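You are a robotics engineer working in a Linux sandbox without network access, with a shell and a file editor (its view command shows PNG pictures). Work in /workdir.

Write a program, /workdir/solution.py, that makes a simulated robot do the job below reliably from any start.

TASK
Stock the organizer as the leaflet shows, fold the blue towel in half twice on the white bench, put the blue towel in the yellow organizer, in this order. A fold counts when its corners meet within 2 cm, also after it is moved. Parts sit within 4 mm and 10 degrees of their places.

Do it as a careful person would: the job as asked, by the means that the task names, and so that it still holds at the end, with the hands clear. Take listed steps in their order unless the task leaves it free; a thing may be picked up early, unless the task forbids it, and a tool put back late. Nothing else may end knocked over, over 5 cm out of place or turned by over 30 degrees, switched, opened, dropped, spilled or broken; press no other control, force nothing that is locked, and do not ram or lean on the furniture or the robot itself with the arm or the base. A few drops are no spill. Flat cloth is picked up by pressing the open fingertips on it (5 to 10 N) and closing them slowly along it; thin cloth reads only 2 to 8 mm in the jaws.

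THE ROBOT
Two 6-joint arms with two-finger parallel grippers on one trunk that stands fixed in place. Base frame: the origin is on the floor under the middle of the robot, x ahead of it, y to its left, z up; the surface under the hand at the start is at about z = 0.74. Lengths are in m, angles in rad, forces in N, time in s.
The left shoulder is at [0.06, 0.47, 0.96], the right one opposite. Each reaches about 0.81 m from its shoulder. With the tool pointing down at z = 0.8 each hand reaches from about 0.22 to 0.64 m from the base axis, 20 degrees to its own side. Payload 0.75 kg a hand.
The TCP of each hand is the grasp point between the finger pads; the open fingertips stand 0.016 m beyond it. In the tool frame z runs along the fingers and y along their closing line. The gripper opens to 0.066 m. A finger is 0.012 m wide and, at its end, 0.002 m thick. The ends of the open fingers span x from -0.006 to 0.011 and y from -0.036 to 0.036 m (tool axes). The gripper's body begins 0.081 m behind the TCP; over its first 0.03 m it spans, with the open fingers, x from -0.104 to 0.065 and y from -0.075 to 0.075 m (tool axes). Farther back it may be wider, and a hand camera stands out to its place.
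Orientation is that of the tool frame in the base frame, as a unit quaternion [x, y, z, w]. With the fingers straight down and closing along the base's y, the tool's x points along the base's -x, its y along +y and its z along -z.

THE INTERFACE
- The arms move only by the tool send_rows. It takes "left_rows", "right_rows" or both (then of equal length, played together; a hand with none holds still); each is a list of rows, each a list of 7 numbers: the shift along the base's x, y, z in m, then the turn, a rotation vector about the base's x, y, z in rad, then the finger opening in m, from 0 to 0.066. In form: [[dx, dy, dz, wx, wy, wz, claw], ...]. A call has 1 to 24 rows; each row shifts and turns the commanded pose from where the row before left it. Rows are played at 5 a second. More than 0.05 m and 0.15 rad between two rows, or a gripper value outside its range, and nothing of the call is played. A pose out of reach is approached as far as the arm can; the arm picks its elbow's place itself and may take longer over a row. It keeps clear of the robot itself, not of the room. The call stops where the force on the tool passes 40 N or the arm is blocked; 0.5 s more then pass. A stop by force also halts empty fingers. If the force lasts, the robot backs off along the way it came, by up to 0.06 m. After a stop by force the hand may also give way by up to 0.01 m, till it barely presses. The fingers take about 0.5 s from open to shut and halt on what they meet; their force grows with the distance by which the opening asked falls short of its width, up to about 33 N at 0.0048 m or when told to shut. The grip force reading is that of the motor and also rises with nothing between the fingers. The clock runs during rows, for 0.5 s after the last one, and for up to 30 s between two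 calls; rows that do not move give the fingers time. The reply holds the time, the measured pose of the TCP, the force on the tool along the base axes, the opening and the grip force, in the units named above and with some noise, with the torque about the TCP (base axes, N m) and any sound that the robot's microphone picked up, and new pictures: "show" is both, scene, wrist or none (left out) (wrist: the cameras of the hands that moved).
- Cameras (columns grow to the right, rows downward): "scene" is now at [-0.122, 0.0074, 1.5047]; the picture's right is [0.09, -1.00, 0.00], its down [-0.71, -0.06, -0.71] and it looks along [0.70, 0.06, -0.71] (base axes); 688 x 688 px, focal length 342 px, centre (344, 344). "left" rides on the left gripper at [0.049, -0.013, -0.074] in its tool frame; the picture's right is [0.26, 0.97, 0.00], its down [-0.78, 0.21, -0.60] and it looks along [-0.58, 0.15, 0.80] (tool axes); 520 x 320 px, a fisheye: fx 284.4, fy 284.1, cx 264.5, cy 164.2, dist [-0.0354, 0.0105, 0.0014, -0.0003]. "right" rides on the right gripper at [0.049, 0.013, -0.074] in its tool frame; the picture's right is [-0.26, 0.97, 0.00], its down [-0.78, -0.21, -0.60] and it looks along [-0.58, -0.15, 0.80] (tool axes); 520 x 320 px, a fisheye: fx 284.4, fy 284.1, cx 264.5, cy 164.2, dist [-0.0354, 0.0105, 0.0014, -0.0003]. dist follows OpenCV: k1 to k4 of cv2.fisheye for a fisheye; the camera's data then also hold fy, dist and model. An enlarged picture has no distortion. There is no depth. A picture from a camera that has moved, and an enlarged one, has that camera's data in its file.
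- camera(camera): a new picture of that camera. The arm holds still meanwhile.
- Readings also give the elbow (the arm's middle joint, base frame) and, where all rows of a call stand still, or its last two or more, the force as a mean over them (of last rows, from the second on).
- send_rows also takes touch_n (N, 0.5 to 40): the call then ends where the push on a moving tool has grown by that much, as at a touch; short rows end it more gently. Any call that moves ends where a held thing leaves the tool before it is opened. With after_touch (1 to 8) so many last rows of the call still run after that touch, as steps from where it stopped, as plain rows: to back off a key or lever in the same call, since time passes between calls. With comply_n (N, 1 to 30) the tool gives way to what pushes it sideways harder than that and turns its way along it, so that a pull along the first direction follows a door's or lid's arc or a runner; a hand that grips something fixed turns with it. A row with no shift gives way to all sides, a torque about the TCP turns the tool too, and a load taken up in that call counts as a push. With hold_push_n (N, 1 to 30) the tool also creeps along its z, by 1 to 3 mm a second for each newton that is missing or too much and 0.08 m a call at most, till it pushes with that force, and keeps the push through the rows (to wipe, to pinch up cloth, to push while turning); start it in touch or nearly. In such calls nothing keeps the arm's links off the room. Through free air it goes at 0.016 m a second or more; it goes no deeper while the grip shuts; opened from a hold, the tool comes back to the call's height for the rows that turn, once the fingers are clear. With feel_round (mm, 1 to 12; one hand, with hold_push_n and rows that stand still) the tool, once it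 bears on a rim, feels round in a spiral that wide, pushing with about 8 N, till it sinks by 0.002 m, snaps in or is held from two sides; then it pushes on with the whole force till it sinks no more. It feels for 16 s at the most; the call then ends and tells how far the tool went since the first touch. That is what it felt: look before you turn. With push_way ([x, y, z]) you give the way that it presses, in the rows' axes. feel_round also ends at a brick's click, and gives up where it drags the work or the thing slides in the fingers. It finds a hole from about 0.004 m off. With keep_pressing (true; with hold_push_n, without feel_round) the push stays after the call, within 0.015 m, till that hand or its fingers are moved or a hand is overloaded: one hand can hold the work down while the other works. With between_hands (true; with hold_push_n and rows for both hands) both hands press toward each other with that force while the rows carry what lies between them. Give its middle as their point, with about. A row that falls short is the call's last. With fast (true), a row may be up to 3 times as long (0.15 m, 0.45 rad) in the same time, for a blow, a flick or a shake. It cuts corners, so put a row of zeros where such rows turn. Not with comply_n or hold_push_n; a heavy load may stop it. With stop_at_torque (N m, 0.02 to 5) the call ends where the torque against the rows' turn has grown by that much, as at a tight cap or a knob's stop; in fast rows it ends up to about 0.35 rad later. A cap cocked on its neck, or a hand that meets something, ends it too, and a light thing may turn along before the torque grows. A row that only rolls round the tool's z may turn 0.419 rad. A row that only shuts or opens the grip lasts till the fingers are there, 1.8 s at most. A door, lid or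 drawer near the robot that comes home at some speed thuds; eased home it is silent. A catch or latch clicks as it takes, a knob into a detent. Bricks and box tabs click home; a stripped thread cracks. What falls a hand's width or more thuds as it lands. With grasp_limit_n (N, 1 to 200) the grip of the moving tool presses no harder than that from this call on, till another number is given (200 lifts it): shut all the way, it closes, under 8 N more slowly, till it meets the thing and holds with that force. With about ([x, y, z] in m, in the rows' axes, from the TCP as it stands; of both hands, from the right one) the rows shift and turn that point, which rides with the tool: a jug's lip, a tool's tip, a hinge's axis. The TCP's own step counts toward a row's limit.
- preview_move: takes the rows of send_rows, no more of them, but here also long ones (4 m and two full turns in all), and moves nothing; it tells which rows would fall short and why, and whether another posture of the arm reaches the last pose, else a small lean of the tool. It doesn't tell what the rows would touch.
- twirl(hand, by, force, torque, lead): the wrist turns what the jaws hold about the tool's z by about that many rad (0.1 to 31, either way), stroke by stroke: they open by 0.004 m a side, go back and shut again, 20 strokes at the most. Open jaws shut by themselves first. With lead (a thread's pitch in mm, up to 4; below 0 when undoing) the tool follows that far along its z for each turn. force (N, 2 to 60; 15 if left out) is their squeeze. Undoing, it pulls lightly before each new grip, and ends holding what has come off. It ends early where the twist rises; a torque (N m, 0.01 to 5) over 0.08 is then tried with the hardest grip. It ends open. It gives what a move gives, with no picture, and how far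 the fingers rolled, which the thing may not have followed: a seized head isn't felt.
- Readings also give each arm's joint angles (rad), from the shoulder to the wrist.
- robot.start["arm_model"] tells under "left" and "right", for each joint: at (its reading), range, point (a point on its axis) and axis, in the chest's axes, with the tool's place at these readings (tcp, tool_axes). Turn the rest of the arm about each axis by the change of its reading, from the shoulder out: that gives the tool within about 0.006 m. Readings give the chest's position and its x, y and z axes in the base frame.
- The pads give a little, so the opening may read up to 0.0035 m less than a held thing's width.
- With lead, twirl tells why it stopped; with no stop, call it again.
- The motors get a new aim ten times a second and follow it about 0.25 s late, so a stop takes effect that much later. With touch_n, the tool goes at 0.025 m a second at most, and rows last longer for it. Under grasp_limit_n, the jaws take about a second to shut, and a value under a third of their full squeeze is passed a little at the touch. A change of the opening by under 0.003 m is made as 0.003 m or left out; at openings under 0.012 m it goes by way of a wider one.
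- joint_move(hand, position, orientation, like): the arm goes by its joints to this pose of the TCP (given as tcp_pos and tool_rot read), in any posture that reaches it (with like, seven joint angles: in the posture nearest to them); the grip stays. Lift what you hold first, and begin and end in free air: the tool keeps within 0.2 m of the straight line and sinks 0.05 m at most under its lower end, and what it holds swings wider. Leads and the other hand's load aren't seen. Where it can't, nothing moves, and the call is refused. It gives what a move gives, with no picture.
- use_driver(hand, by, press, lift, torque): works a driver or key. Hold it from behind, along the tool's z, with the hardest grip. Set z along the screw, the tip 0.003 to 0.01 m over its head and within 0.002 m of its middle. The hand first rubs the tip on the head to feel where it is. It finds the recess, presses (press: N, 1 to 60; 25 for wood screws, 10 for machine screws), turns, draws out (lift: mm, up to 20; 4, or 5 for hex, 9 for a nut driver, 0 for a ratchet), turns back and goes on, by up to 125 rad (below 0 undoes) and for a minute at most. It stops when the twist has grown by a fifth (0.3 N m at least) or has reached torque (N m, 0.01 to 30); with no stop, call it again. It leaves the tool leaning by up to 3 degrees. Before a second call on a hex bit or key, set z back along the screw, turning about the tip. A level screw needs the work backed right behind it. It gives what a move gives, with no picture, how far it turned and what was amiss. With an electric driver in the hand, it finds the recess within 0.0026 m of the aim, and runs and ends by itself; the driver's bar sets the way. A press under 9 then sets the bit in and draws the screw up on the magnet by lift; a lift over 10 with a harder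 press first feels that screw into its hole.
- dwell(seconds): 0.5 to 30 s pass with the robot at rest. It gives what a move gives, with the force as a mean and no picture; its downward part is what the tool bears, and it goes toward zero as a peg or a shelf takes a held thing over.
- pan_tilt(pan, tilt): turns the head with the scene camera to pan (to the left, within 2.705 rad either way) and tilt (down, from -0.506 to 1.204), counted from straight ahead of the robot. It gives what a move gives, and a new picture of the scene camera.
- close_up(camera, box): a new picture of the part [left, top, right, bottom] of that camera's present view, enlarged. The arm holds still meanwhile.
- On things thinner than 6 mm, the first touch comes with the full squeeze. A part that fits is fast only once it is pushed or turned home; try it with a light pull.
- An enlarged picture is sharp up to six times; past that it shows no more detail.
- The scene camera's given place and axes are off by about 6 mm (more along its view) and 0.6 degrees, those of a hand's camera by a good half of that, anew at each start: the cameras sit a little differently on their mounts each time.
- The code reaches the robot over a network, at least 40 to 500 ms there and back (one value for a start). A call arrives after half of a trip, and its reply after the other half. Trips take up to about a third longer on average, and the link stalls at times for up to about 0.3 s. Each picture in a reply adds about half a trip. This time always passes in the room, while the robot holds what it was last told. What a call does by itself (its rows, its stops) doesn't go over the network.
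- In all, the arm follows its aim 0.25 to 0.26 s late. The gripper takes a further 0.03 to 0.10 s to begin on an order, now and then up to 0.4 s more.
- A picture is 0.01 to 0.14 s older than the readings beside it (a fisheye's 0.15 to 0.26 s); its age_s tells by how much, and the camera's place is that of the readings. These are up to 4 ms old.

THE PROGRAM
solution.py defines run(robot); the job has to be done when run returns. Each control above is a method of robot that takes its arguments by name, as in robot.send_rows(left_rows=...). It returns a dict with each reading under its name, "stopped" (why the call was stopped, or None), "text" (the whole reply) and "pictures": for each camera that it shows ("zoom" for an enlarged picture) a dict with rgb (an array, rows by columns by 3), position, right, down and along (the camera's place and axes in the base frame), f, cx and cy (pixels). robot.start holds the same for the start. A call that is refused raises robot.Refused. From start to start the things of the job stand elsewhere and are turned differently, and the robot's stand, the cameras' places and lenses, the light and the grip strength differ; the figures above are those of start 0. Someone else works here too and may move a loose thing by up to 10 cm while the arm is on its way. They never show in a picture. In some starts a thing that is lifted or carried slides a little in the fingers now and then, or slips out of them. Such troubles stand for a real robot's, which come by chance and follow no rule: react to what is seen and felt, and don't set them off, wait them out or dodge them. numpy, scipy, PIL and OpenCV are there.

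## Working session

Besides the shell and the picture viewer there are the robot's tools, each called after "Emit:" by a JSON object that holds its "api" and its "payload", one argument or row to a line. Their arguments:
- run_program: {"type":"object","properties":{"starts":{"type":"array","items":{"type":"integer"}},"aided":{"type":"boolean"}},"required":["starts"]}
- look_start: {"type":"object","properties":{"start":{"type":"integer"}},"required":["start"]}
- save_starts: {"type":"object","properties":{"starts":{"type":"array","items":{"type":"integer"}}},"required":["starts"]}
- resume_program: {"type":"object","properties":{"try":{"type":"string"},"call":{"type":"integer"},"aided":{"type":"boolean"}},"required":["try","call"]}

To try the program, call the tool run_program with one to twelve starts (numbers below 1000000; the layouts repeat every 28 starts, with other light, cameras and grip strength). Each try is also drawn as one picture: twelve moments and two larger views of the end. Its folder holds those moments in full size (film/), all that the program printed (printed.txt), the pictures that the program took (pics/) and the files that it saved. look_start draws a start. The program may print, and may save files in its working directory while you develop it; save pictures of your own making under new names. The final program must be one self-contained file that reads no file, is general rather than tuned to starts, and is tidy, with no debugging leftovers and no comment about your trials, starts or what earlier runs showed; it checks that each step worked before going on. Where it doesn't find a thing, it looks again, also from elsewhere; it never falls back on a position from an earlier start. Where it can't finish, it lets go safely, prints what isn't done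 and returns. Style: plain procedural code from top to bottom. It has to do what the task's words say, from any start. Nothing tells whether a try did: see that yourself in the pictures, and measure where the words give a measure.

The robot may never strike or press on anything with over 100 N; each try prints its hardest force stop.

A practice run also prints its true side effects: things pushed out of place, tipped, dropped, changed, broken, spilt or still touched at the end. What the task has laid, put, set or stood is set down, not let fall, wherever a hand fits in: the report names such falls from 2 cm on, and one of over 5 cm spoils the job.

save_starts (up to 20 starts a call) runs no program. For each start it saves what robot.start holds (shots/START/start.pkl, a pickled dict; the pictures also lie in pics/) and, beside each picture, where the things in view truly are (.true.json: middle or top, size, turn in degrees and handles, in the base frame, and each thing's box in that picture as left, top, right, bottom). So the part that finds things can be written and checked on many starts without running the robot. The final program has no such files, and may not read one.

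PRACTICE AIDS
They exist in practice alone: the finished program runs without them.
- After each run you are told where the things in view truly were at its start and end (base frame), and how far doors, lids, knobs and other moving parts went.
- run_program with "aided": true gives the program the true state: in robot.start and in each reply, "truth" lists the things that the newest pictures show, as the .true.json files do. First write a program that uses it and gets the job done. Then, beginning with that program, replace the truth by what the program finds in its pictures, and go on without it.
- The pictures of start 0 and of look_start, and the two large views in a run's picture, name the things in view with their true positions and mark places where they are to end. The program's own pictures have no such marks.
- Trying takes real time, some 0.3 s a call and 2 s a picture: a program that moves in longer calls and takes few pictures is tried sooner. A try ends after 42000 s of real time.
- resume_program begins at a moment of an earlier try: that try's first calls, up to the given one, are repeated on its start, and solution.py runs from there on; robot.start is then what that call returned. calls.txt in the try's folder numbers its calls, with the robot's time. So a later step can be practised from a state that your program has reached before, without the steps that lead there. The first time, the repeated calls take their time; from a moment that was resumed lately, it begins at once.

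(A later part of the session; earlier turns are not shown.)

```bash
cd /workdir; cat dev/p4_slide.py; ls runs/129_start2013/pics | sort -n | grep png | head -150 | tr '\n' ' '; cat runs/129_start2013/pics/999_zoom.json
```

```text
# ---------------------------------------------------------------- making room on the bench

ASIDE = {'left': (np.array([0.3, 0.6, 0.93]), tool(0.3)), 'right': (np.array([0.27, -0.47, 0.97]), tool(0.3))}
EASY_REACH = 0.56            # a more stretched arm reads its own friction as a high force
SPIN = 0.028                 # pushed this far (m) beside its centre of mass, the organizer turns by 1 rad per m


def cross(a, b):
    return a[..., 0] * b[..., 1] - a[..., 1] * b[..., 0]


def low_tip(axes):
    """The lowest point of the fingertips, in the tool's axes."""
    return np.stack(np.broadcast_arrays(0.002 + 0.006 * np.clip(-axes[..., 2, 0] / 0.1, -1, 1), 0, TIP), -1)


def strain(hand, positions, axes):
    return np.maximum(norm(positions - HAND * axes[..., 2] - SHOULDER[hand]) - EASY_REACH, 0)


def part_arms(robot):
    """Frees arms that stand in each other's way: the left hand draws back to its side, and the higher hand rises."""
    higher = max(ARM, key=lambda hand: tcp(hand)[0][2])
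    log('   BLOCKED', *[mm(tcp(hand)[0]) for hand in ARM])
    for hand, shift in (('left', [0, 0.07, 0]), (higher, 0.05 * UP)):
        move(robot, hand, tcp(hand)[0] + shift, tcp(hand)[1])


def stand_aside(robot):
    """Takes the empty hands out of the scene camera's view of the bench's middle."""
    for attempt in range(4):
        hands, paths = [hand for hand in ARM if norm(tcp(hand)[0] - ASIDE[hand][0]) > 0.04 and 'tip' not in ARM[hand]], {}
        if not hands:
            return
        if attempt > 1:
            part_arms(robot)
        for hand in hands:
            position, axes = tcp(hand)
            clear = position + max(0.92 - position[2], 0) * (UP - 0.5 * axes[:, 2] * [1, 1, 0]), axes
            paths[hand] = line(hand, (position, axes), clear, 0.048) + line(hand, clear, ASIDE[hand], 0.048)
        follow(robot, paths)


def organizer_weight():
    """The organizer's centre of mass, in its own axes."""
    seated = in_state('seated')
    masses = np.array([0.5] + [140 * nipple['radius'] * nipple['length'] for nipple in seated])
    return masses @ ([(-0.035, 0)] + [nipple['place'] for nipple in seated]) / masses.sum()


def possible_pushes():
    """Pushes with the open fingertips on each side of the organizer. Yields their poses and the organizer's along them."""
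    weight, gone = organizer_weight(), np.arange(0, 0.42, 0.003)
    for side in np.arange(4) * np.pi / 2:
        normal, across = heading(side), heading(side + np.pi / 2)
        half = HALF_ORGANIZER @ np.abs(across) - 0.042
        for place in np.r_[np.linspace(-half, half, 9), weight @ across + np.array([-0.012, 0, 0.012])]:
            yaws = ORGANIZER['pose'][2] + gone * (weight @ across - place) / SPIN
            centres = on_organizer(weight, 0)[:2] + 0.003 * (np.cumsum(heading(yaws + side), 1).T - heading(yaws[0] + side))
            poses = np.column_stack([centres - rot_z(yaws)[:, :2, :2] @ weight, yaws])
            touches = on_organizer(place * across - HALF_ORGANIZER * normal, BENCH + 0.006, poses)
            steps = np.unique(np.searchsorted(np.cumsum(norm(np.diff(touches, axis=0))), np.arange(0, 0.4, 0.014))[:-1])
            for lean in (0.5, 0.8):
                axes = tool(yaws[steps] + side, lean)
                yield touches[steps] - np.einsum('nij,nj->ni', axes, low_tip(axes)), axes, poses[steps]


def best_push(cost):
    """The hand and the path of the push that lowers a cost of the organizer's pose the most, or None."""
    corners, heights = organizer_corners(), widened(height_map(), 0.004)
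    room = min(leaflet_gap(corners).min() - 0.005, 0.015), min(bench_margin(corners).min() - 0.003, -0.03)
    best = (cost(ORGANIZER['pose'][None])[0] - 0.012, None)
    for positions, axes, poses in possible_pushes():
        corners, start = organizer_corners(poses), positions[0] - 0.022 * unit(axes[0, :, 2] * [1, 1, 0])
        doubt = 0.025 * np.abs(poses[:, 2] - poses[0, 2])
        free = (leaflet_gap(corners).min(1) > room[0] + doubt) & (bench_margin(corners).min(1) > room[1] + doubt)
        crowded = max(sunk(heights, gripper_points(OPEN), start, axes[0]), 0)
        for hand in ARM:
            fine = np.cumprod(free & reaches(hand, positions, axes) & reaches(hand, start, axes[0])) > 0
            costs = cost(poses) + doubt + 0.3 * (strain(hand, positions, axes) + crowded) + 10 * ~fine
            if costs.min() < best[0] and leaflet_gap(start - 0.15 * axes[0, :, 2]) > 0.06:
                best = (costs.min(), (hand, [(start, axes[0])] + list(zip(positions, axes))[:np.argmin(costs) + 1], poses[np.argmin(costs)]))
    return best[1]


def find_organizer_again(robot, near):
    stand_aside(robot)
    for half in (0.3, 0.45):
        pose = find_organizer(scene_look(robot, near, half))
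        if pose is not None:
            return place_organizer(pose)
    raise GiveUp('the organizer is not to be seen')


def slide_organizer(robot, cost, tries, left_behind):
    """Pushes the organizer till the cost of its pose is low, adding the poses that it is pushed from to a list."""
    for _ in range(tries):
        push = best_push(cost) if cost(ORGANIZER['pose'][None])[0] > 0.03 else None
        if push is None:
            break
        hand, path, expected = push
        if travel(robot, hand, path[0], height_map(), grip=OPEN):
            left_behind.append(ORGANIZER['pose'])
            follow(robot, {hand: path[1:]})
            log('  pushed', hand, mm(tcp(hand)[0] - path[0][0]), mm(tcp(hand)[0] - path[-1][0]), ARM[hand]['force'])
            position, axes = tcp(hand)
            move(robot, hand, position - 0.025 * axes[:, 2], axes)
        before = ORGANIZER['pose']  #dev
        find_organizer_again(robot, (ORGANIZER['pose'][:2] + expected[:2]) / 2)
        log('  slid', mm(ORGANIZER['pose'] - before), 'of', mm(expected - before), 'now', ORGANIZER['pose'], 'left', mm(organizer_corners()[:, 1].max()))


def make_room(robot, way_back):
    """Slides the organizer to the right, so that both hands reach the free part of the bench, and notes the way back."""
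    def cost(poses):
        in_the_way = np.maximum(organizer_corners(poses)[..., 1].max(1) + 0.09, 0)
        too_far = np.maximum(poses[:, 0] + TRAY[0] * np.cos(poses[:, 2]) - 0.57, 0)
        return in_the_way * (1 + np.abs(wrap(4 * poses[:, 2])) / 3) + 0.5 * too_far

    look_over_bench(robot)
    slide_organizer(robot, cost, 5, way_back)


def slide_back(robot, way_back):
    """Slides the organizer back through the poses that it was pushed from. Tells whether it ends near the first."""
    def cost(poses):
        return norm(poses[:, :2] - way_back[-1][:2]) + 0.12 * np.abs(wrap(poses[:, 2] - way_back[-1][2]))

    while way_back:
        slide_organizer(robot, cost, 1 if way_back[1:] else 4, [])
        if not way_back[1:]:
            off = ORGANIZER['pose'] - way_back[0]
            return norm(off[:2]) < 0.048 and abs(wrap(off[2])) < 0.5
        way_back.pop()
    return True
000_left.png 000_right.png 000_scene.png 002_scene.png 003_zoom.png 004_zoom.png 005_zoom.png 007_left.png 007_right.png 010_left.png 010_right.png 013_left.png 013_right.png 015_left.png 015_right.png 018_left.png 018_right.png 021_left.png 021_right.png 023_left.png 023_right.png 026_left.png 026_right.png 029_left.png 029_right.png 031_left.png 031_right.png 034_left.png 034_right.png 037_left.png 037_right.png 040_left.png 040_right.png 041_left.png 043_right.png 047_zoom.png 048_zoom.png 049_zoom.png 052_right.png 062_right.png 074_right.png 080_right.png 093_zoom.png 094_zoom.png 095_zoom.png 096_zoom.png 099_right.png 110_right.png 118_right.png 131_right.png 144_right.png 149_right.png 155_right.png 168_right.png 173_right.png 180_right.png 190_right.png 195_right.png 202_right.png 214_right.png 218_right.png 228_right.png 238_right.png 242_right.png 249_right.png 251_right.png 263_right.png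 268_right.png 276_right.png 279_right.png 287_right.png 291_right.png 299_right.png 301_right.png 312_right.png 316_right.png 322_right.png 324_right.png 337_right.png 341_right.png 351_right.png 353_right.png 365_right.png 378_right.png 382_right.png 388_right.png 390_right.png 400_right.png 404_zoom.png 405_zoom.png 406_zoom.png 407_zoom.png 408_zoom.png 409_zoom.png 410_zoom.png 411_zoom.png 415_right.png 418_zoom.png 419_zoom.png 420_zoom.png 421_zoom.png 425_right.png 428_zoom.png 429_zoom.png 430_zoom.png 431_zoom.png 433_right.png 443_right.png 445_right.png 455_right.png 464_right.png 481_zoom.png 482_zoom.png 483_zoom.png 484_zoom.png 487_right.png 490_zoom.png 491_zoom.png 492_zoom.png 493_zoom.png 496_left.png 498_zoom.png 499_zoom.png 500_zoom.png 501_zoom.png 502_zoom.png 503_zoom.png 504_zoom.png 505_zoom.png 508_right.png 516_zoom.png 517_zoom.png 518_zoom.png 519_zoom.png 521_left.png 523_zoom.png 524_zoom.png 525_zoom.png 526_zoom.png 528_zoom.png 529_zoom.png 530_zoom.png 531_zoom.png 533_right.png 535_right.png 537_right.png 539_right.png 541_right.png 543_right.png 545_right.png {"position": [-0.1252, 0.0067, 1.4995], "right": [0.0805, -0.9968, 0.0], "down": [-0.7488, -0.0604, -0.66], "along": [0.6579, 0.0531, -0.7512], "f": 1149.4, "cx": -271.7, "cy": 179.9, "age_s": 0.049}
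```

```bash
cd /workdir; cat dev/p3_stock.py
```

```text
# ---------------------------------------------------------------- keeping the gripper clear of things

# The gripper's rail, cameras and motor as boxes in the tool's axes: middle and half size.
BODY = [((0, 0, -0.096), (0.03, 0.075, 0.015)), ((0.056, 0, -0.082), (0.011, 0.025, 0.011)),
        ((-0.07, 0, -0.12), (0.034, 0.025, 0.025)), ((0, 0, -0.16), (0.04, 0.035, 0.05))]
MAP = level_grid((0.55, 0.05), 0.8, 0.002)[200:-200]
MARGINS = {0.002: np.inf, 0.005: 3.0, 0.009: 1.0, 0.015: 0.3}    # what it costs to come closer to a thing


def gripper_points(opening):
    parts = [finger_points(opening, side) for side in (-1, 1)]
    for middle, half in BODY:
        box = np.stack(np.meshgrid(*[np.linspace(-1, 1, int(size / 0.009) + 2) for size in half]), -1).reshape(-1, 3)
        parts.append(middle + box[(np.abs(box[:, 0]) == 1) | (box[:, 2] == 1)] * half)
    return np.vstack(parts)


def height_map(but=None):
    """How high things stand on the bench."""
    gap, local = organizer_gap(MAP), in_organizer(MAP)
    heights = np.where((-0.005 < gap) & (gap < 0) & (local[..., 0] > -0.058), WALL, ground(MAP))
    behind, aside = at_leaflet(MAP)
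    heights = np.maximum(heights, BENCH + np.clip(3 * behind + 0.015, 0, 0.29) * (aside < 0.218))
    heights = np.maximum(heights, BENCH + 0.06 * TOP['towel'])
    for nipple in NIPPLES:
        if nipple is not but and nipple['state'] in ('loose', 'seated'):
            end = nipple['length'] / 2 * nipple['axis']
            offset = MAP[..., :2] - nipple['middle'][:2]
            along = np.clip(offset @ end[:2] / max(end[:2] @ end[:2], 1e-9), -1, 1)
            top = nipple['middle'][2] + abs(end[2]) + nipple['radius'] * norm(nipple['axis'][:2])
            heights = np.maximum(heights, top * (norm(offset - along[..., None] * end[:2]) < nipple['radius'] + 0.001))
    return heights.astype(np.float32)


def widened(heights, margin):
    return cv2.dilate(heights, cv2.getStructuringElement(cv2.MORPH_ELLIPSE, (2 * round(margin / 0.002) + 1,) * 2))


def height_at(heights, points):
    cells = np.clip(np.rint((points[..., :2] - MAP[0, 0, :2]) / 0.002).astype(int), 0, np.subtract(heights.shape, 1))
    return heights[cells[..., 0], cells[..., 1]]


def sunk(heights, points, positions, axes):
    """How deep the tool's points lie under a height map, for each pose."""
    placed = positions[..., None, :] + points @ np.swapaxes(axes, -1, -2)
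    return (height_at(heights, placed) - placed[..., 2]).max(-1)


def travel(robot, hand, goal, heights, load=(), grip=None):
    """Goes up, over what stands in the way, and down to a pose, with a load given as points in the tool's axes.
    Tells whether nothing stopped it."""
    start = tcp(hand)
    points = np.vstack([gripper_points(ARM[hand]['width']), gripper_points(grip or 0), np.reshape(load, (-1, 3))])
    positions, axes = map(np.array, zip(start, *line(hand, start, goal, 0.04)))
    need = positions[:, 2] + sunk(widened(heights, 0.022), points, positions, axes) + 0.018
    need = np.max([need, np.r_[need[1:], goal[0][2]], np.r_[start[0][2], need[:-1]]], axis=0)
    k = 0
    while k < len(need) - 1:
        ahead = k + 1 + np.argmax((need[k + 1:] - need[k]) / np.arange(1, len(need) - k))
        need[k:ahead + 1] = np.linspace(need[k], need[ahead], ahead - k + 1)
        k = ahead
    positions[:, 2] = need
    way = list(zip(positions, axes))
    path = (line(hand, start, way[0], 0.025) + way[:1]) * bool(need[0] > start[0][2] + 0.004) + way[1:]
    if need[-1] > goal[0][2] + 0.004:
        path += way[-1:] + line(hand, way[-1], goal, 0.025)
    return not follow(robot, {hand: path + path[-1:]}, grip)['stopped']


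def park(robot, hand):
    for _ in range(3):
        if norm(tcp(hand)[0] - parked(hand)[0]) > 0.05:
            travel(robot, hand, parked(hand), height_map())


def look_pose(hand, near, nipple, points, worth, opening, load=None):
    """A free pose close to this one from which the hand's camera sees enough of these points, by what each is worth."""
    shifts = np.array(np.meshgrid(np.arange(-0.04, 0.07, 0.02), np.arange(-0.045, 0.05, 0.015), np.arange(0, 0.17, 0.015)))
    shifts, turns = shifts.reshape(3, -1).T, np.array([0, -0.4, 0.4, -0.9, 0.9])[:, None]
    pivot, flat = points[np.argmax(worth)], rot_z(yaw_of(hand, near))
    positions = pivot + (near[0] - pivot + shifts * [-1, 1, 1] @ flat.T) @ np.swapaxes(rot_z(turns[:, 0]), 1, 2)
    positions, axes = positions.reshape(-1, 3), np.repeat(rot_z(turns[:, 0]) @ near[1], len(shifts), axis=0)
    carried = [] if load is None else [load]
    free = reaches(hand, positions, axes, REACH + 0.005)
    bulk = np.vstack([gripper_points(opening)] + carried)
    free[free] = sunk(widened(height_map(), 0.009), bulk, positions[free], axes[free]) < -0.015
    camera, heights = ARM[hand]['camera'], height_map(nipple)
    local = (points - positions[:, None]) @ axes
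    hidden = covered(camera, finger_hulls(opening) + carried, 8)
    hidden[:12], hidden[-12:], hidden[:, :12], hidden[:, -12:] = 1, 1, 1, 1
    seen = sample(camera, local, hidden, 1) == 0
    eyes = positions + axes @ camera['pos']
    for distance in np.arange(0.016, 0.13, 0.008):
        on_the_way = points + distance * unit(eyes[:, None] - points)
        seen &= height_at(heights, on_the_way) < on_the_way[..., 2]
    costs = 2 * np.maximum(1 - seen @ worth, 0) + (5 * norm(shifts) + 0.4 * np.abs(turns)).ravel() + 10 * ~free
    log('    look pose', mm(positions[np.argmin(costs)] - near[0]), '%.2f seen %.2f' % (costs.min(), (seen @ worth)[np.argmin(costs)]))
    return positions[np.argmin(costs)], axes[np.argmin(costs)]


def point_of(hand, point):
    """Where a point given in the tool's axes is."""
    position, axes = tcp(hand)
    return position + axes @ point


def lift(robot, hand, height, step=0.006):
    position, axes = tcp(hand)
    move(robot, hand, position + height * UP, axes, step)


def lower(robot, hand, point, depth):
    """Lowers a point of the tool by the shoulder alone, so that it keeps to one arc however long that joint sticks."""
    q = inverse(hand, *tcp(hand))
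    q[1] += depth / norm((point_of(hand, point) - SHOULDER[hand])[:2])
    follow(robot, {hand: [forward(hand, q)]})


def aim(robot, hand, point, target, within, way=UP):
    """Brings a point of the tool on the line that rises this way from a target, with the waist and the wrist,
    which have the least friction."""
    def place(q):
        position, axes = forward(hand, q)
        offset = position + axes @ point - target
        return (offset - offset[2] * way)[:2]

    for _ in range(4):
        q = inverse(hand, *tcp(hand))
        if norm(place(q)) < within:
            break
        turns = np.eye(6)[[0, 4]]
        slopes = np.column_stack([place(q + 0.001 * turn) - place(q) for turn in turns]) / 0.001
        step = np.linalg.solve(slopes.T @ slopes + 0.0005 * np.eye(2), -slopes.T @ place(q))
        follow(robot, {hand: [forward(hand, q + np.clip(step, -0.04, 0.04) @ turns)]})


# ---------------------------------------------------------------- planning how to move a nipple

PADS = np.array([0.0015, 0, 0.008])    # the point of the tool that is put on a nipple's axis
GRIPS = [(tilt, depth) for tilt in (0, 0.15, 0.3, 0.42, 0.55, 0.68, 0.8, 0.95, -0.15, -0.3, -0.55, -0.8, -0.95, 1.25, 1.55)
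         for depth in (0.009, 0.018, 0.032)]
UPRIGHT = rot_z(np.radians(np.arange(0, 360, 15)))
ENDWISE = np.array([abs(tilt) < 1 for tilt, _ in GRIPS])    # the grips with which a nipple can be stood up
AWKWARD = np.array([10 * max(tilt - 0.35, 0) + 3 * max(-tilt, 0) for tilt, _ in GRIPS])    # for finding a hole


def opening_for(nipple):
    return 2 * nipple['radius'] + 0.013


def frames_of(nipple):
    """The turns that take an upright nipple to this one's pose and leave the fingers' closing line level."""
    if nipple['axis'][2] > 0.7:
        return UPRIGHT
    return np.array([rot_z(bearing(nipple['axis']) + end) @ rot_y(way * np.pi / 2) for end in (0, np.pi) for way in (-1, 1)])


def grasps(hand, nipple, middle, frames, layers):
    """For each grip, the cost and the pose of the best way to hold the nipple at this place."""
    tilts, depths = np.array(GRIPS).T
    axes = frames @ (rot_y(-tilts) @ DOWN)[:, None]
    positions = middle + frames[..., 2] * (nipple['length'] / 2 - depths)[:, None, None] - axes @ PADS
    positions[..., 2] += 0.003 * (frames is not UPRIGHT)
    fine = reaches(hand, positions, axes) & reaches(hand, positions + 0.12 * UP, axes, REACH + 0.012)
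    fine &= ((depths < nipple['length'] / 2) & (ENDWISE | (frames is not UPRIGHT)))[:, None]
    q = np.abs(inverse(hand, positions, axes))
    costs = np.where(fine, 0.3 * q[..., 3] + 0.1 * q[..., 5], np.inf)
    costs += (2 * tilts ** 2 + 0.3 * (tilts < 0) + np.select([depths < 0.01, depths > 0.02], [0.5, 0.2]))[:, None]
    costs += 2 * np.bincount(nipple['failed'], minlength=len(GRIPS))[:, None]
    points = gripper_points(opening_for(nipple))
    for margin, cost in MARGINS.items():
        left = np.isfinite(costs)
        costs[left] += np.where(sunk(layers[margin], points, positions[left], axes[left]) > -margin / 2, cost, 0)
    best = np.arange(len(GRIPS)), costs.argmin(1)
    return costs[best], list(zip(positions[best], axes[best]))


def carry_plan(hand, picks, puts, then):
    """The best grip for taking a nipple and putting it down, to be seated or left standing or lying."""
    grip = np.argmin(picks[0] + puts[0])
    return {'cost': (picks[0] + puts[0])[grip], 'hand': hand, 'grip': grip, 'pick': picks[1][grip], 'put': puts[1][grip], 'then': then}


def free_spots(heights, room):
    spots = MAP[40:240:16, 120:540:16].reshape(-1, 3).copy()
    spots[:, 2] = ground(spots)
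    return spots[(height_at(widened(heights, room), spots) < np.minimum(spots[:, 2], FLOOR) + 0.001) & (bench_margin(spots) > room - 0.005)]


def plan_move(nipple, aside=False):
    """The best way to the nipple's hole: straight there, or first to a free spot where it can be gripped anew."""
    heights, lying = height_map(nipple), nipple['axis'][2] < 0.7
    layers = {margin: widened(heights, margin) for margin in MARGINS}
    picks = {hand: grasps(hand, nipple, nipple['middle'], frames_of(nipple), layers) for hand in ARM}
    seats = {hand: grasps(hand, nipple, seat_of(nipple) + 0.004 * UP, UPRIGHT, layers) for hand in ARM}
    seats = {hand: (costs + AWKWARD, poses) for hand, (costs, poses) in seats.items()}
    best = min((carry_plan(hand, picks[hand], seats[hand], 'seated') for hand in ARM), key=lambda plan: plan['cost'])
    if aside or lying:
        best['cost'] = np.inf
    hands = [hand for hand in ARM if picks[hand][0].min() < np.inf]
    for spot in free_spots(heights, 0.04) if hands and best['cost'] > 3.5 else ():
        if norm((spot - nipple['middle'])[:2]) > 0.08 * aside:
            there = {hand: grasps(hand, nipple, spot + nipple['length'] / 2 * UP, UPRIGHT, layers) for hand in ARM}
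            plan = min((carry_plan(hand, picks[hand], there[hand], 'standing') for hand in hands), key=lambda plan: plan['cost'])
            onward = min(99, *((there[hand][0] + seats[hand][0]).min() for hand in ARM))
            plan.update(spot=spot, cost=plan['cost'] + 2 + onward + 0.5 * norm(spot - nipple['middle']))
            best = min(best, plan, key=lambda plan: plan['cost'])
    for spot in free_spots(heights, 0.065) if lying and best['cost'] > 50 else ():
        for hand in hands:
            frames = frames_of({'axis': at(unit((spot - SHOULDER[hand])[:2]), 0)})
            there = grasps(hand, nipple, spot + nipple['radius'] * UP, frames, layers)
            plan = carry_plan(hand, picks[hand], there, 'lying')
            plan['cost'] += 12 + there[0][ENDWISE].min()
            best = min(best, plan, key=lambda plan: plan['cost'])
    return best


def next_move():
    """The nipple to move next and its plan: brass before black, and short before long unless that is hard."""
    todo = in_state('loose')
    row, options = [nipple for nipple in todo if nipple['kind'] == todo[0]['kind']], []
    for nipple in row:
        options.append((nipple, plan_move(nipple)))
        if options[-1][1]['cost'] < 12:
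            break
    best = min(options, key=lambda option: option[1]['cost'])
    if best[1]['cost'] < 50:
        return best
    for nipple in sorted(todo, key=lambda other: norm(other['middle'][:2] - row[0]['middle'][:2]))[1:]:
        if not nipple['moves'] and norm(nipple['middle'][:2] - row[0]['middle'][:2]) < 0.15:
            plan = plan_move(nipple, aside=True)
            if plan['cost'] < np.inf:
                return nipple, plan
    return row[0], None


# ---------------------------------------------------------------- keeping track of the things

def place_organizer(pose):
    ORGANIZER['pose'] = pose
    for nipple in NIPPLES:
        if nipple['state'] == 'seated':
            nipple['middle'] = seat_of(nipple)


def in_state(state):
    return [nipple for nipple in NIPPLES if nipple['state'] == state]


def look_over_bench(robot):
    """Parks the arms and finds the organizer, the leaflet and the towel with the scene camera. Returns its views."""
    for hand in ARM:
        park(robot, hand)
    for middle, half in (((0.55, 0.03), 0.31), ((0.5, 0.0), 0.45), ((0.5, -0.1), 0.26)):
        views = [scene_look(robot, middle, half), scene_look(robot, (0.66, -0.36), 0.26), scene_look(robot, (0.38, -0.42), 0.26)]
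        pose = find_organizer(views[0])
        if pose is not None and find_leaflet(views[:2]):
            break
    else:
        raise GiveUp('the organizer or the leaflet is not to be seen')
    if not in_state('seated') or organizer_gap(organizer_corners(pose)).max() > 0.015:
        place_organizer(pose)
    TOP['towel'] = is_blue(sample(views[0], MAP + 0.02 * UP)) & (bench_margin(MAP) > 0.03)
    return views


def bore_shows(view, nipple, within):
    """How much of a seated nipple's dark bore shows at the height of its top, within so far of its place."""
    tops = level_grid(nipple['middle'], within, 0.001, FLOOR + nipple['length']).reshape(-1, 1, 3)
    bore, rim = (sample(view, tops + np.array(ring(0, radius, range(0, 360, 30)))[:, ::-1], view['classes'])[..., 2].mean(1)
                 for radius in (0.6 * nipple['bore'], nipple['radius'] - 0.001))
    return (bore - rim * (nipple['kind'] == 'brass')).max()


def check_nipples(robot, views, within=0.0045):
    """Counts the nipples as lost that don't show where they are thought to be. Returns a view of the organizer."""
    block = read_view(scene_zoom(robot, on_organizer([-0.09, 0], BLOCK + 0.03), 0.18), 'scene')
    keep_views([block], 'b')
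    for nipple in in_state('seated'):
        log('   check', nipple['name'], '%.2f' % bore_shows(block, nipple, within))
        if bore_shows(block, nipple, within) < 0.55:
            nipple['state'] = 'lost'
    for nipple in in_state('loose'):
        others = [other for other in NIPPLES if other is not nipple]
        score = fit_resting([without(bench_only(view), others) for view in views], nipple, row_of(nipple))[1]
        log('   check', nipple['name'], '%.2f' % score)
        if score < 0.15:
            nipple['state'] = 'lost'
    return block


def search_nipples(robot, hand_views):
    """Looks for the lost nipples, on the bare bench first, from the head and then from the hands."""
    views = look_over_bench(robot)
    views = [bench_only(view) for view in views + [check_nipples(robot, views)] + hand_views]
    known = [np.vstack([at(corner, z) for corner in organizer_corners() for z in (BENCH, WALL + 0.004)])]
    if TOP['towel'].any():
        known.append(np.vstack([MAP[TOP['towel']] + [0, y, z] for y, z in ((0.012, 0), (-0.012, 0), (0, 0.03))]))
    for hand, poses in ((None, []), ('right', [pair[1] for pair in SURVEY[::2]]), ('left', [pair[0] for pair in SURVEY[6:]])):
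        if in_state('lost'):
            for pose in poses:
                travel(robot, hand, (np.add(pose[:3], [-0.02, 0, 0.02]), tool(*pose[3:])), height_map(), grip=OPEN)
                views.append(bench_only(hand_look(robot, hand)))
            if hand:
                park(robot, hand)
            keep_views(views)
            find_nipples([blanked(view, known) for view in views], ['standing', 'lying'])
            find_nipples(views, ['standing', 'lying'])
    for nipple in in_state('loose'):
        if norm(nipple['middle'] - seat_of(nipple)) < 0.007 and nipple['axis'][2] > 0.7:
            nipple.update(state='seated', middle=seat_of(nipple))


def foot_of(nipple, held):
    """The lower end of a held nipple, whose middle and axis are given in the tool's axes."""
    return held[0] - nipple['length'] / 2 * held[1]


def fit_held(view, pose, nipple, held):
    """How the nipple sits in the fingers now: it may have slid along or across itself, or swung between the pads."""
    def sitting(rows):
        middles = held[0] - PADS + rows[:, :3] @ [np.cross([0, 1, 0], held[1]), [0, 1, 0], held[1]]
        return PADS + np.einsum('nij,nj->ni', rot_y(rows[:, 3]), middles), rot_y(rows[:, 3]) @ held[1]

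    def score(rows):
        middles, axes = sitting(rows)
        middles, axes = pose[0] + middles @ pose[1].T, axes @ pose[1].T
        end_on = ramp(nipple_axes(view['pos'], middles, axes)[1][:, 0], 0.94, 0.98)    # then one rim passes for all its edges
        return (0.5 * nipple_scores([view], nipple, middles, axes) + 2 * nipple_edges(view, nipple, middles, axes)
                - 0.02 * np.log1p(np.abs(rows / steps)).sum(1) - (0.1 + 0.3 * end_on) * ramp(np.abs(rows[:, 3]), 0.06, 0.3))

    steps = np.array([0.001, 0.0005, 0.001, 0.01])
    rows = np.array(np.meshgrid(np.arange(-6, 7, 2), 0, np.arange(-12, 13, 2), np.arange(-60, 61, 4))).reshape(4, -1).T * steps
    starts = [np.zeros(4), *rows[np.argsort(-score(rows))[:4]]]
    row = max((climb(score, start, steps, 3) for start in starts), key=lambda fit: fit[1])[0]
    return tuple(part[0] for part in sitting(row[None]))


def upright_at(nipple, held, axes, foot):
    """The tool's pose, near these axes, that has the held nipple upright with its foot there."""
    axis = axes @ held[1]
    axes = rot(unit(np.cross(axis, UP)) * np.arccos(min(axis[2], 1))) @ axes
    return foot - axes @ foot_of(nipple, held), axes


def look_at_held(robot, hand, nipple, held):
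    """Returns the hand's view without the nipples, and how the held one sits in the fingers."""
    view, (position, axes) = hand_look(robot, hand), tcp(hand)
    held = fit_held(view, (position, axes), nipple, held)
    nipple.update(middle=position + axes @ held[0], axis=axes @ held[1])
    keep('over', hand, view, nipple, held)
    return without(view, NIPPLES), held


# ---------------------------------------------------------------- stocking the organizer

# Where to aim from a hole's middle, away from the shoulder and to the side, as long as the nipple lands on the rim.
NUDGES = 0.001 * np.array([(0, 0), (0, 0), (-1.3, 0), (0, 1.3), (0, -1.3), (1.3, 0), (0, 0),
                           (-1.5, 1.5), (-1.5, -1.5), (1.5, 1.5), (1.5, -1.5), (-2.6, 0)])


def holding(hand, nipple):
    return abs(ARM[hand]['width'] + 0.001 - 2 * nipple['radius']) < 0.003


def take(robot, nipple, plan, hand_views):
    """Looks at the nipple from close by and grips it. Returns its middle and axis in the tool's axes, or None."""
    hand, (position, axes), opening = plan['hand'], plan['pick'], opening_for(nipple)
    outline = nipple_outline(nipple, nipple['middle'], nipple['axis'], 0.003)
    hover = look_pose(hand, (position - 0.045 * axes[:, 2], axes), nipple, outline, np.full(len(outline), 1 / len(outline)), OPEN)
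    travel(robot, hand, hover, height_map(), grip=OPEN)
    hand_views.append(hand_look(robot, hand))
    row, score = fit_closely(without(hand_views[-1], [other for other in NIPPLES if other is not nipple]), nipple)
    log('  look %.2f' % score, mm(row - row_of(nipple), 1)); keep('look', hand, hand_views[-1], nipple)
    if score < 1.05:
        nipple['not_at'].append(nipple['middle'][:2])
        nipple['state'] = 'lost'
        return None
    turn = rot_z((row - row_of(nipple))[2:].sum())
    offset, axes = turn @ (position - nipple['middle']), turn @ axes
    rest_at(nipple, row)
    position = nipple['middle'] + offset
    hand_views.clear()
    hold_still(robot, hand, [opening])
    if travel(robot, hand, (position + 0.022 * UP, axes), height_map(nipple)):
        aim(robot, hand, PADS, position + axes @ PADS, 0.0012)
        move(robot, hand, position, axes, 0.012)
        aim(robot, hand, PADS, position + axes @ PADS, 0.0012)
        hold_still(robot, hand, [0, 0])
    log('    shut w', ARM[hand]['width'], mm(tcp(hand)[0] - position, 1))
    if not holding(hand, nipple):
        let_go_of(robot, hand, nipple, 'lost')
        return None
    plan['pick'] = position, axes = tcp(hand)
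    nipple['state'] = 'held'
    middle, axis = (nipple['middle'] - position) @ axes * [1, 0, 1], unit(nipple['axis'] @ axes * [1, 0, 1])
    return middle, axis * np.copysign(1, axis @ plan['put'][1][2])


def let_go_of(robot, hand, nipple, state):
    hold_still(robot, hand, [opening_for(nipple)])
    lift(robot, hand, 0.04, 0.02)
    nipple['state'] = state


def stand(robot, hand, nipple, held, axes, spot):
    """Stands the held nipple on the bench or in the tray."""
    foot = at(spot, ground(spot))
    travel(robot, hand, upright_at(nipple, held, axes, foot + 0.02 * UP), height_map(), nipple_outline(nipple, *held))
    if not holding(hand, nipple):
        return let_go_of(robot, hand, nipple, 'lost')
    held = look_at_held(robot, hand, nipple, held)[1]
    move(robot, hand, *upright_at(nipple, held, axes, foot + 0.007 * UP), 0.008)
    lift(robot, hand, foot[2] - 0.002 - point_of(hand, foot_of(nipple, held))[2], 0.004)
    rest_at(nipple, point_of(hand, foot_of(nipple, held))[:2])
    log('    stood', mm(point_of(hand, foot_of(nipple, held)) - foot, 1))
    let_go_of(robot, hand, nipple, 'loose')


def lay(robot, hand, nipple, held, pose):
    """Lays the held nipple down, with the tool in this pose."""
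    travel(robot, hand, (pose[0] + 0.02 * UP, pose[1]), height_map(), nipple_outline(nipple, *held))
    move(robot, hand, *pose, 0.006)
    rest_at(nipple, np.r_[point_of(hand, held[0])[:2], bearing(tcp(hand)[1] @ held[1])])
    let_go_of(robot, hand, nipple, 'loose' if holding(hand, nipple) else 'lost')


def rake(robot, nipple):
    """Rolls a nipple that lies out of the hands' reach toward the robot with the fingertips. Tells whether there was room."""
    TOP['heights'] = widened(height_map(nipple), 0.006)
    middle, opening = at(nipple['middle'], ground(nipple['middle']) + 0.006), min(nipple['length'] - 0.016, 0.05)
    for hand in ARM if nipple['axis'][2] < 0.7 else ():
        way = np.cross(UP, nipple['axis'])
        way *= np.copysign(1, way @ (middle - SHOULDER[hand]))
        pose, stroke = level_tips(hand, middle + 0.045 * way, bearing(way), 0.3, 0.95), np.outer(np.arange(0, 0.085, 0.008), -way)
        swept = nipple_outline(nipple, nipple['middle'], nipple['axis']) + 0.75 * stroke[:, None]
        if (pose is not None and sunk(TOP['heights'], gripper_points(opening), pose[0] + stroke, pose[1]).max() < 0
                and height_at(TOP['heights'], swept).max() < middle[2]):
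            log('RAKE', hand)
            if travel(robot, hand, pose, height_map(), grip=opening):
                follow(robot, {hand: [(position, pose[1]) for position in pose[0] + stroke]})
            lift(robot, hand, 0.04, 0.02)
            return True
    return False


def sinks_in(robot, hand, foot, target):
    """Lowers the foot of a held nipple through a target in a hole's mouth, but no further than makes a light push on the rim.
    Tells whether it went in."""
    def height():
        return point_of(hand, foot)[2] - target[2]

    for _ in range(3):
        if height() > 0.008:
            lower(robot, hand, foot, height() - 0.006)
    arm = target - SHOULDER[hand]
    aim(robot, hand, foot, target, 0.0004, UP - at(arm, 0) * arm[2] / (arm[:2] @ arm[:2]))
    if norm((point_of(hand, foot) - target)[:2]) > 0.008:
        return False
    out = rot_z(bearing(arm))  #dev
    log('      aimed', mm((point_of(hand, foot) - target) @ out, 1), ARM[hand]['force'])
    lag, sent, give = 0, 0, np.interp(norm(tcp(hand)[0] - HAND * tcp(hand)[1][:, 2] - SHOULDER[hand]), [0.45, 0.58], [0.0055, 0.009])
    start = height()
    while lag < give and height() > -0.0055:
        before, step = height(), 0.0035 + 0.5 * max(height(), 0)
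        lower(robot, hand, foot, step)
        sent += step
        lag += (step - before + height()) * (1 if abs(height()) < 0.003 else 0.5)
        log('      sink', mm((point_of(hand, foot) - target) @ out, 1), mm(lag, 1), ARM[hand]['force'])
    if height() > -0.0055:
        lower(robot, hand, foot, start - height() - sent - 0.004)
        return False
    return True


def measure_hole(robot, hand, nipple, held, axes):
    """Brings the held nipple over its hole, by way of a pose from which that shows. Returns what fit_block does."""
    ways = heading(np.linspace(0, 2 * np.pi, 16, endpoint=False)).T
    empty = [other for other in NIPPLES if other['state'] != 'seated']
    rims = on_organizer(np.vstack([other['place'] + 1.2 * other['hole'] * ways for other in empty]), BLOCK + 0.001)
    worth = np.repeat([0.065 if other is nipple else 0.03 for other in empty], len(ways))
    over = upright_at(nipple, held, axes, on_organizer(nipple['place'], BLOCK + 0.018))
    aside = look_pose(hand, over, nipple, rims, worth, ARM[hand]['width'], nipple_outline(nipple, *held))
    views = []
    for pose in [aside, over][int(norm(aside[0] - over[0]) < 0.001):]:
        if holding(hand, nipple) and norm(tcp(hand)[0] - pose[0]) > 0.01:
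            travel(robot, hand, pose, height_map(), nipple_outline(nipple, *held))
        if not holding(hand, nipple):
            return None, held
        view, held = look_at_held(robot, hand, nipple, held)
        views.append(view)
    return fit_block(views, nipple), held


def seat(robot, hand, nipple, held, axes):
    """Lowers the held nipple into its hole. Returns how it sits in the fingers if it is still held."""
    mouth = None
    for attempt, nudge in enumerate(NUDGES):
        h0, m0 = held, on_organizer(nipple['place'], BLOCK) if mouth is None else mouth  #dev
        if attempt % 3 == 0:
            measured, held = measure_hole(robot, hand, nipple, held, axes)
        else:
            view, held = look_at_held(robot, hand, nipple, held)
            measured = fit_block([view], nipple)
        if not holding(hand, nipple):
            return let_go_of(robot, hand, nipple, 'lost')
        log('    over', None if measured is None else mm(measured[0] - m0, 1), 'dfoot', mm(foot_of(nipple, held) - foot_of(nipple, h0), 1))
        if measured is not None:
            mouth = measured[0]
            place_organizer(measured[1])
        elif attempt % 3 == 0:
            break
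        foot = foot_of(nipple, held)
        move(robot, hand, *upright_at(nipple, held, axes, mouth + 0.011 * UP), 0.006)
        if sinks_in(robot, hand, foot, mouth + rot_z(bearing(mouth - SHOULDER[hand]))[:, :2] @ nudge):
            log('       True', attempt)
            lift(robot, hand, mouth[2] - BLOCK + FLOOR + 0.003 - point_of(hand, foot)[2], 0.005)
            held = look_at_held(robot, hand, nipple, held)[1]
            log('      end', mm(point_of(hand, foot_of(nipple, held)) - mouth, 1), ARM[hand]['force'])
            if point_of(hand, foot_of(nipple, held))[2] < mouth[2] - 0.008:
                nipple.update(middle=seat_of(nipple), axis=UP)
                return let_go_of(robot, hand, nipple, 'seated')
        lift(robot, hand, mouth[2] + 0.018 - point_of(hand, foot_of(nipple, held))[2], 0.008)
    return held


def move_nipple(robot, nipple, plan, hand_views):
    hand, origin = plan['hand'], nipple['middle']
    log('MOVE', nipple['name'], hand, 'cost %.1f' % plan['cost'], GRIPS[plan['grip']], plan['then'], plan.get('spot', ''))
    park(robot, 'left' if hand == 'right' else 'right')
    hand_views.clear()
    held = take(robot, nipple, plan, hand_views)
    if held is None:
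        return
    if plan['then'] == 'lying':
        lay(robot, hand, nipple, held, plan['put'])
    elif plan['then'] == 'standing':
        stand(robot, hand, nipple, held, plan['put'][1], plan['spot'])
    else:
        held = seat(robot, hand, nipple, held, plan['put'][1])
        if held is not None:
            log('BACK')
            nipple['failed'].append(plan['grip'])
            stand(robot, hand, nipple, held, plan['pick'][1], origin)
            look_over_bench(robot)


def stock_organizer(robot, hand_views):
    """Puts the nipples into their holes. Those that aren't found or can't be gripped are tried again after the others."""
    views = look_over_bench(robot)
    find_nipples(views + hand_views, ['standing'])
    log('FOUND', ORGANIZER, LEAFLET); log_truth()
    for _ in range(4):
        missing = 0
        for _ in range(50):
            if len(in_state('lost')) > missing:
                search_nipples(robot, hand_views)
                log('SEARCH'); log_truth()
                missing = len(in_state('lost'))
            if not in_state('loose'):
                break
            nipple, plan = next_move()
            nipple['moves'] += 1
            if plan is not None and nipple['moves'] <= 10:
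                move_nipple(robot, nipple, plan, hand_views)
                continue
            log('NOPLAN', nipple['name'])
            if nipple['moves'] > 10 or not rake(robot, nipple):
                nipple['not_at'].append(nipple['middle'][:2])
            nipple['state'] = 'lost'
        check_nipples(robot, look_over_bench(robot))
        if len(in_state('seated')) == len(NIPPLES):
            return
        for nipple in NIPPLES:
            nipple.update(not_at=[], moves=0)
```

```bash
cd /workdir; python3 - <<'EOF'
import cv2,numpy as np
d='runs/129_start2013/pics/'
ims=[cv2.imread(d+f'{n}_zoom.png') for n in (404,405,406,407)]
print([i.shape for i in ims])
ims=[cv2.resize(i,(640,640)) for i in ims]
cv2.imwrite('view/a.png',np.vstack([np.hstack(ims[:2]),np.hstack(ims[2:])]))
EOF
```

```text
[(688, 688, 3), (688, 688, 3), (688, 688, 3), (688, 688, 3)]
```

View /workdir/view/a.png

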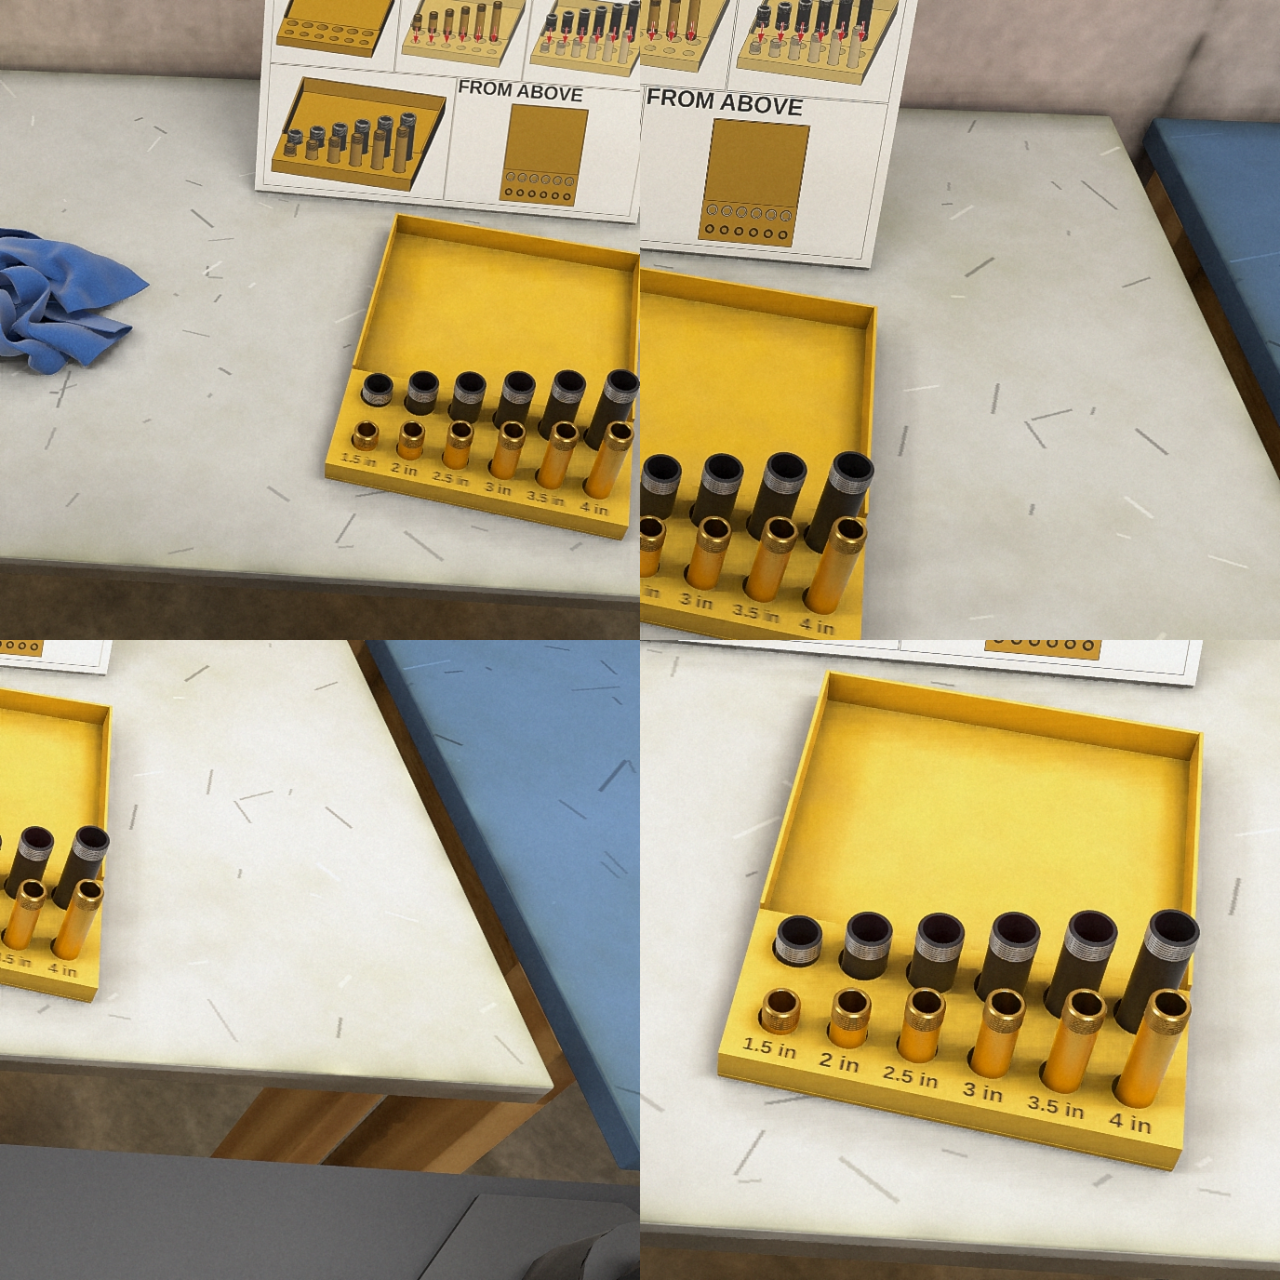

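```bash
cd /workdir; sed -n '/^def scene_zoom/,/^def /p;/^def scene_camera/,/^def /p;/^def sample/,/^def /p;/^def project/,/^def /p;/^def level_grid/,/^def /p' dev/p1_core.py; grep -n "def keep_views" -A14 dev/*.py | head -40; ls runs | sed 's/_.*//' | sort -n | uniq -c | tr '\n' ' '; find runs -name "*b*.pkl" | head; find runs -name "views*" | sed 's/_start.*//' | sort | uniq -c
```

```text
def scene_camera(picture, error):
    camera = given_camera(picture)
    camera.update(pos=camera['pos'] + error[:3], axes=rot(error[3:]) @ camera['axes'])
    return camera


def hand_camera(picture, hand, read, error):
def project(camera, points):
    local = (points - camera['pos']) @ camera['axes']
    if 'dist' in camera:
        radius = np.maximum(norm(local[..., :2]), 1e-9)
        angle = np.arctan2(radius, local[..., 2])
        scale = angle * lens(camera, angle) / radius
    else:
        scale = 1 / np.maximum(local[..., 2], 1e-6)
    return local[..., :2] * scale[..., None] * [camera['f'], camera.get('fy', camera['f'])] + [camera['cx'], camera['cy']]


def rays(camera, pixels):
def sample(camera, points, image=None, outside=0):
    """The picture's values where these points (a grid) appear in it."""
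    pixels = project(camera, points).astype(np.float32)
    return cv2.remap(camera['rgb'] if image is None else image, pixels[..., 0], pixels[..., 1], cv2.INTER_LINEAR,
                     borderValue=outside)


def level_grid(middle, half, pitch, z=BENCH):
def level_grid(middle, half, pitch, z=BENCH):
    steps = np.arange(-half, half, pitch)
    return np.stack(np.broadcast_arrays(middle[0] + steps[:, None], middle[1] + steps[None], z), -1)


def box_around(camera, points):
def scene_zoom(robot, middle, half):
    """An enlarged picture of the scene camera round a point."""
    camera = scene_camera(SCENE['picture'], SCENE['error'])
    corners = [middle + half * (a * camera['axes'][:, 0] + b * camera['axes'][:, 1]) for a in (-1, 1) for b in (-1, 1)]
    picture = note(robot.close_up(camera='scene', box=box_around(camera, corners)))['pictures']['zoom']
    return scene_camera(picture, SCENE['error'])


def hand_view(robot, hand):
dev/sol_125.py:2972:def keep_views(views,tag='s'):
dev/sol_125.py-2973-    pickle.dump(dict(views=[{k:v for k,v in w.items() if k not in('colour','classes')}|{'seen':w['colour'][...,3]>0.5} for w in views],nipples=[dict(n) for n in NIPPLES],org=ORGANIZER['pose'],white=dict(WHITE),top=dict(TOP),truth=TRUTH.get('all')),open(tag+'%03d.pkl'%KEPT[0],'wb'))
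dev/sol_125.py-2974-def experiment(robot): pass
dev/sol_125.py-2975-LIMIT=[1e9]
dev/sol_125.py-2976-_follow=follow
dev/sol_125.py-2977-def follow(robot,paths,grip=None,**o):
dev/sol_125.py-2978-    if TRUTH.get('time',0)>LIMIT[0]: LIMIT[0]=1e9; raise GiveUp('time limit')
dev/sol_125.py-2979-    return _follow(robot,paths,grip,**o)
dev/sol_125.py-2980-
dev/sol_125.py-2981-def move_through(robot, hand, poses, step=0.035, **options):
dev/sol_125.py-2982-    path = [tcp(hand)]
dev/sol_125.py-2983-    for pose in poses:
dev/sol_125.py-2984-        path += line(hand, path[-1], pose, step)
dev/sol_125.py-2985-    return follow(robot, {hand: path[1:]}, **options)
dev/sol_125.py-2986-
--
dev/x_dev.py:58:def keep_views(views,tag='s'):
dev/x_dev.py-59-    pickle.dump(dict(views=[{k:v for k,v in w.items() if k not in('colour','classes')}|{'seen':w['colour'][...,3]>0.5} for w in views],nipples=[dict(n) for n in NIPPLES],org=ORGANIZER['pose'],white=dict(WHITE),top=dict(TOP),truth=TRUTH.get('all')),open(tag+'%03d.pkl'%KEPT[0],'wb'))
dev/x_dev.py-60-def experiment(robot): pass
dev/x_dev.py-61-LIMIT=[1e9]
dev/x_dev.py-62-_follow=follow
dev/x_dev.py-63-def follow(robot,paths,grip=None,**o):
dev/x_dev.py-64-    if TRUTH.get('time',0)>LIMIT[0]: LIMIT[0]=1e9; raise GiveUp('time limit')
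dev/x_dev.py-65-    return _follow(robot,paths,grip,**o)
dev/x_dev.py-66-
dev/x_dev.py-67-def move_through(robot, hand, poses, step=0.035, **options):
dev/x_dev.py-68-    path = [tcp(hand)]
dev/x_dev.py-69-    for pose in poses:
dev/x_dev.py-70-        path += line(hand, path[-1], pose, step)
dev/x_dev.py-71-    return follow(robot, {hand: path[1:]}, **options)
dev/x_dev.py-72-
      1 004       1 005       3 006       4 007       4 008       1 009       8 010       6 011       5 012       6 013       1 014       1 015       1 016       1 017       8 018       4 019       3 020       4 021       6 022       1 023       5 024       9 025      12 026       1 027       1 028       1 029       1 030       1 031       1 032       1 033       1 034       1 035       1 036       1 037       1 038       1 039       1 040       1 041       1 042       1 043       1 044       1 045       1 046       1 047       1 048       1 049       1 050       1 051       1 052       1 053      12 054       1 055       1 056       1 057       1 058       1 059       1 060       1 061       1 062       1 063       1 064       1 065       1 066       1 067       1 068       1 069       1 070       1 071       1 072       1 073      12 074       1 075       1 076       1 077       1 078       1 079      12 080      12 081      12 082       1 083      12 084      12 085       1 086       1 087       1 088       1 089       1 090       1 091       1 092       1 093       1 094       1 095       1 096       1 097       1 098       1 099       1 100       1 101       1 102       1 103       1 104       1 105       1 106       1 107      12 108       1 109       1 110       1 111       1 112       1 113       1 114       4 115      12 116      12 117      12 118      12 119      12 120      12 121      12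 122      12 123      12 124      12 125       1 126       1 127       1 128      10 129 runs/115_start6/b008.pkl
runs/072_start0/w014_F2_above.pkl
runs/116_start1/b013.pkl
runs/116_start1/b014.pkl
runs/116_start1/b040.pkl
runs/064_start0/w010_F1_above.pkl
runs/025_start1/w003_back.pkl
runs/051_start0/w016_F2_above.pkl
runs/051_start0/w021_T_above.pkl
runs/073_start0/w009_F2_above.pkl
```

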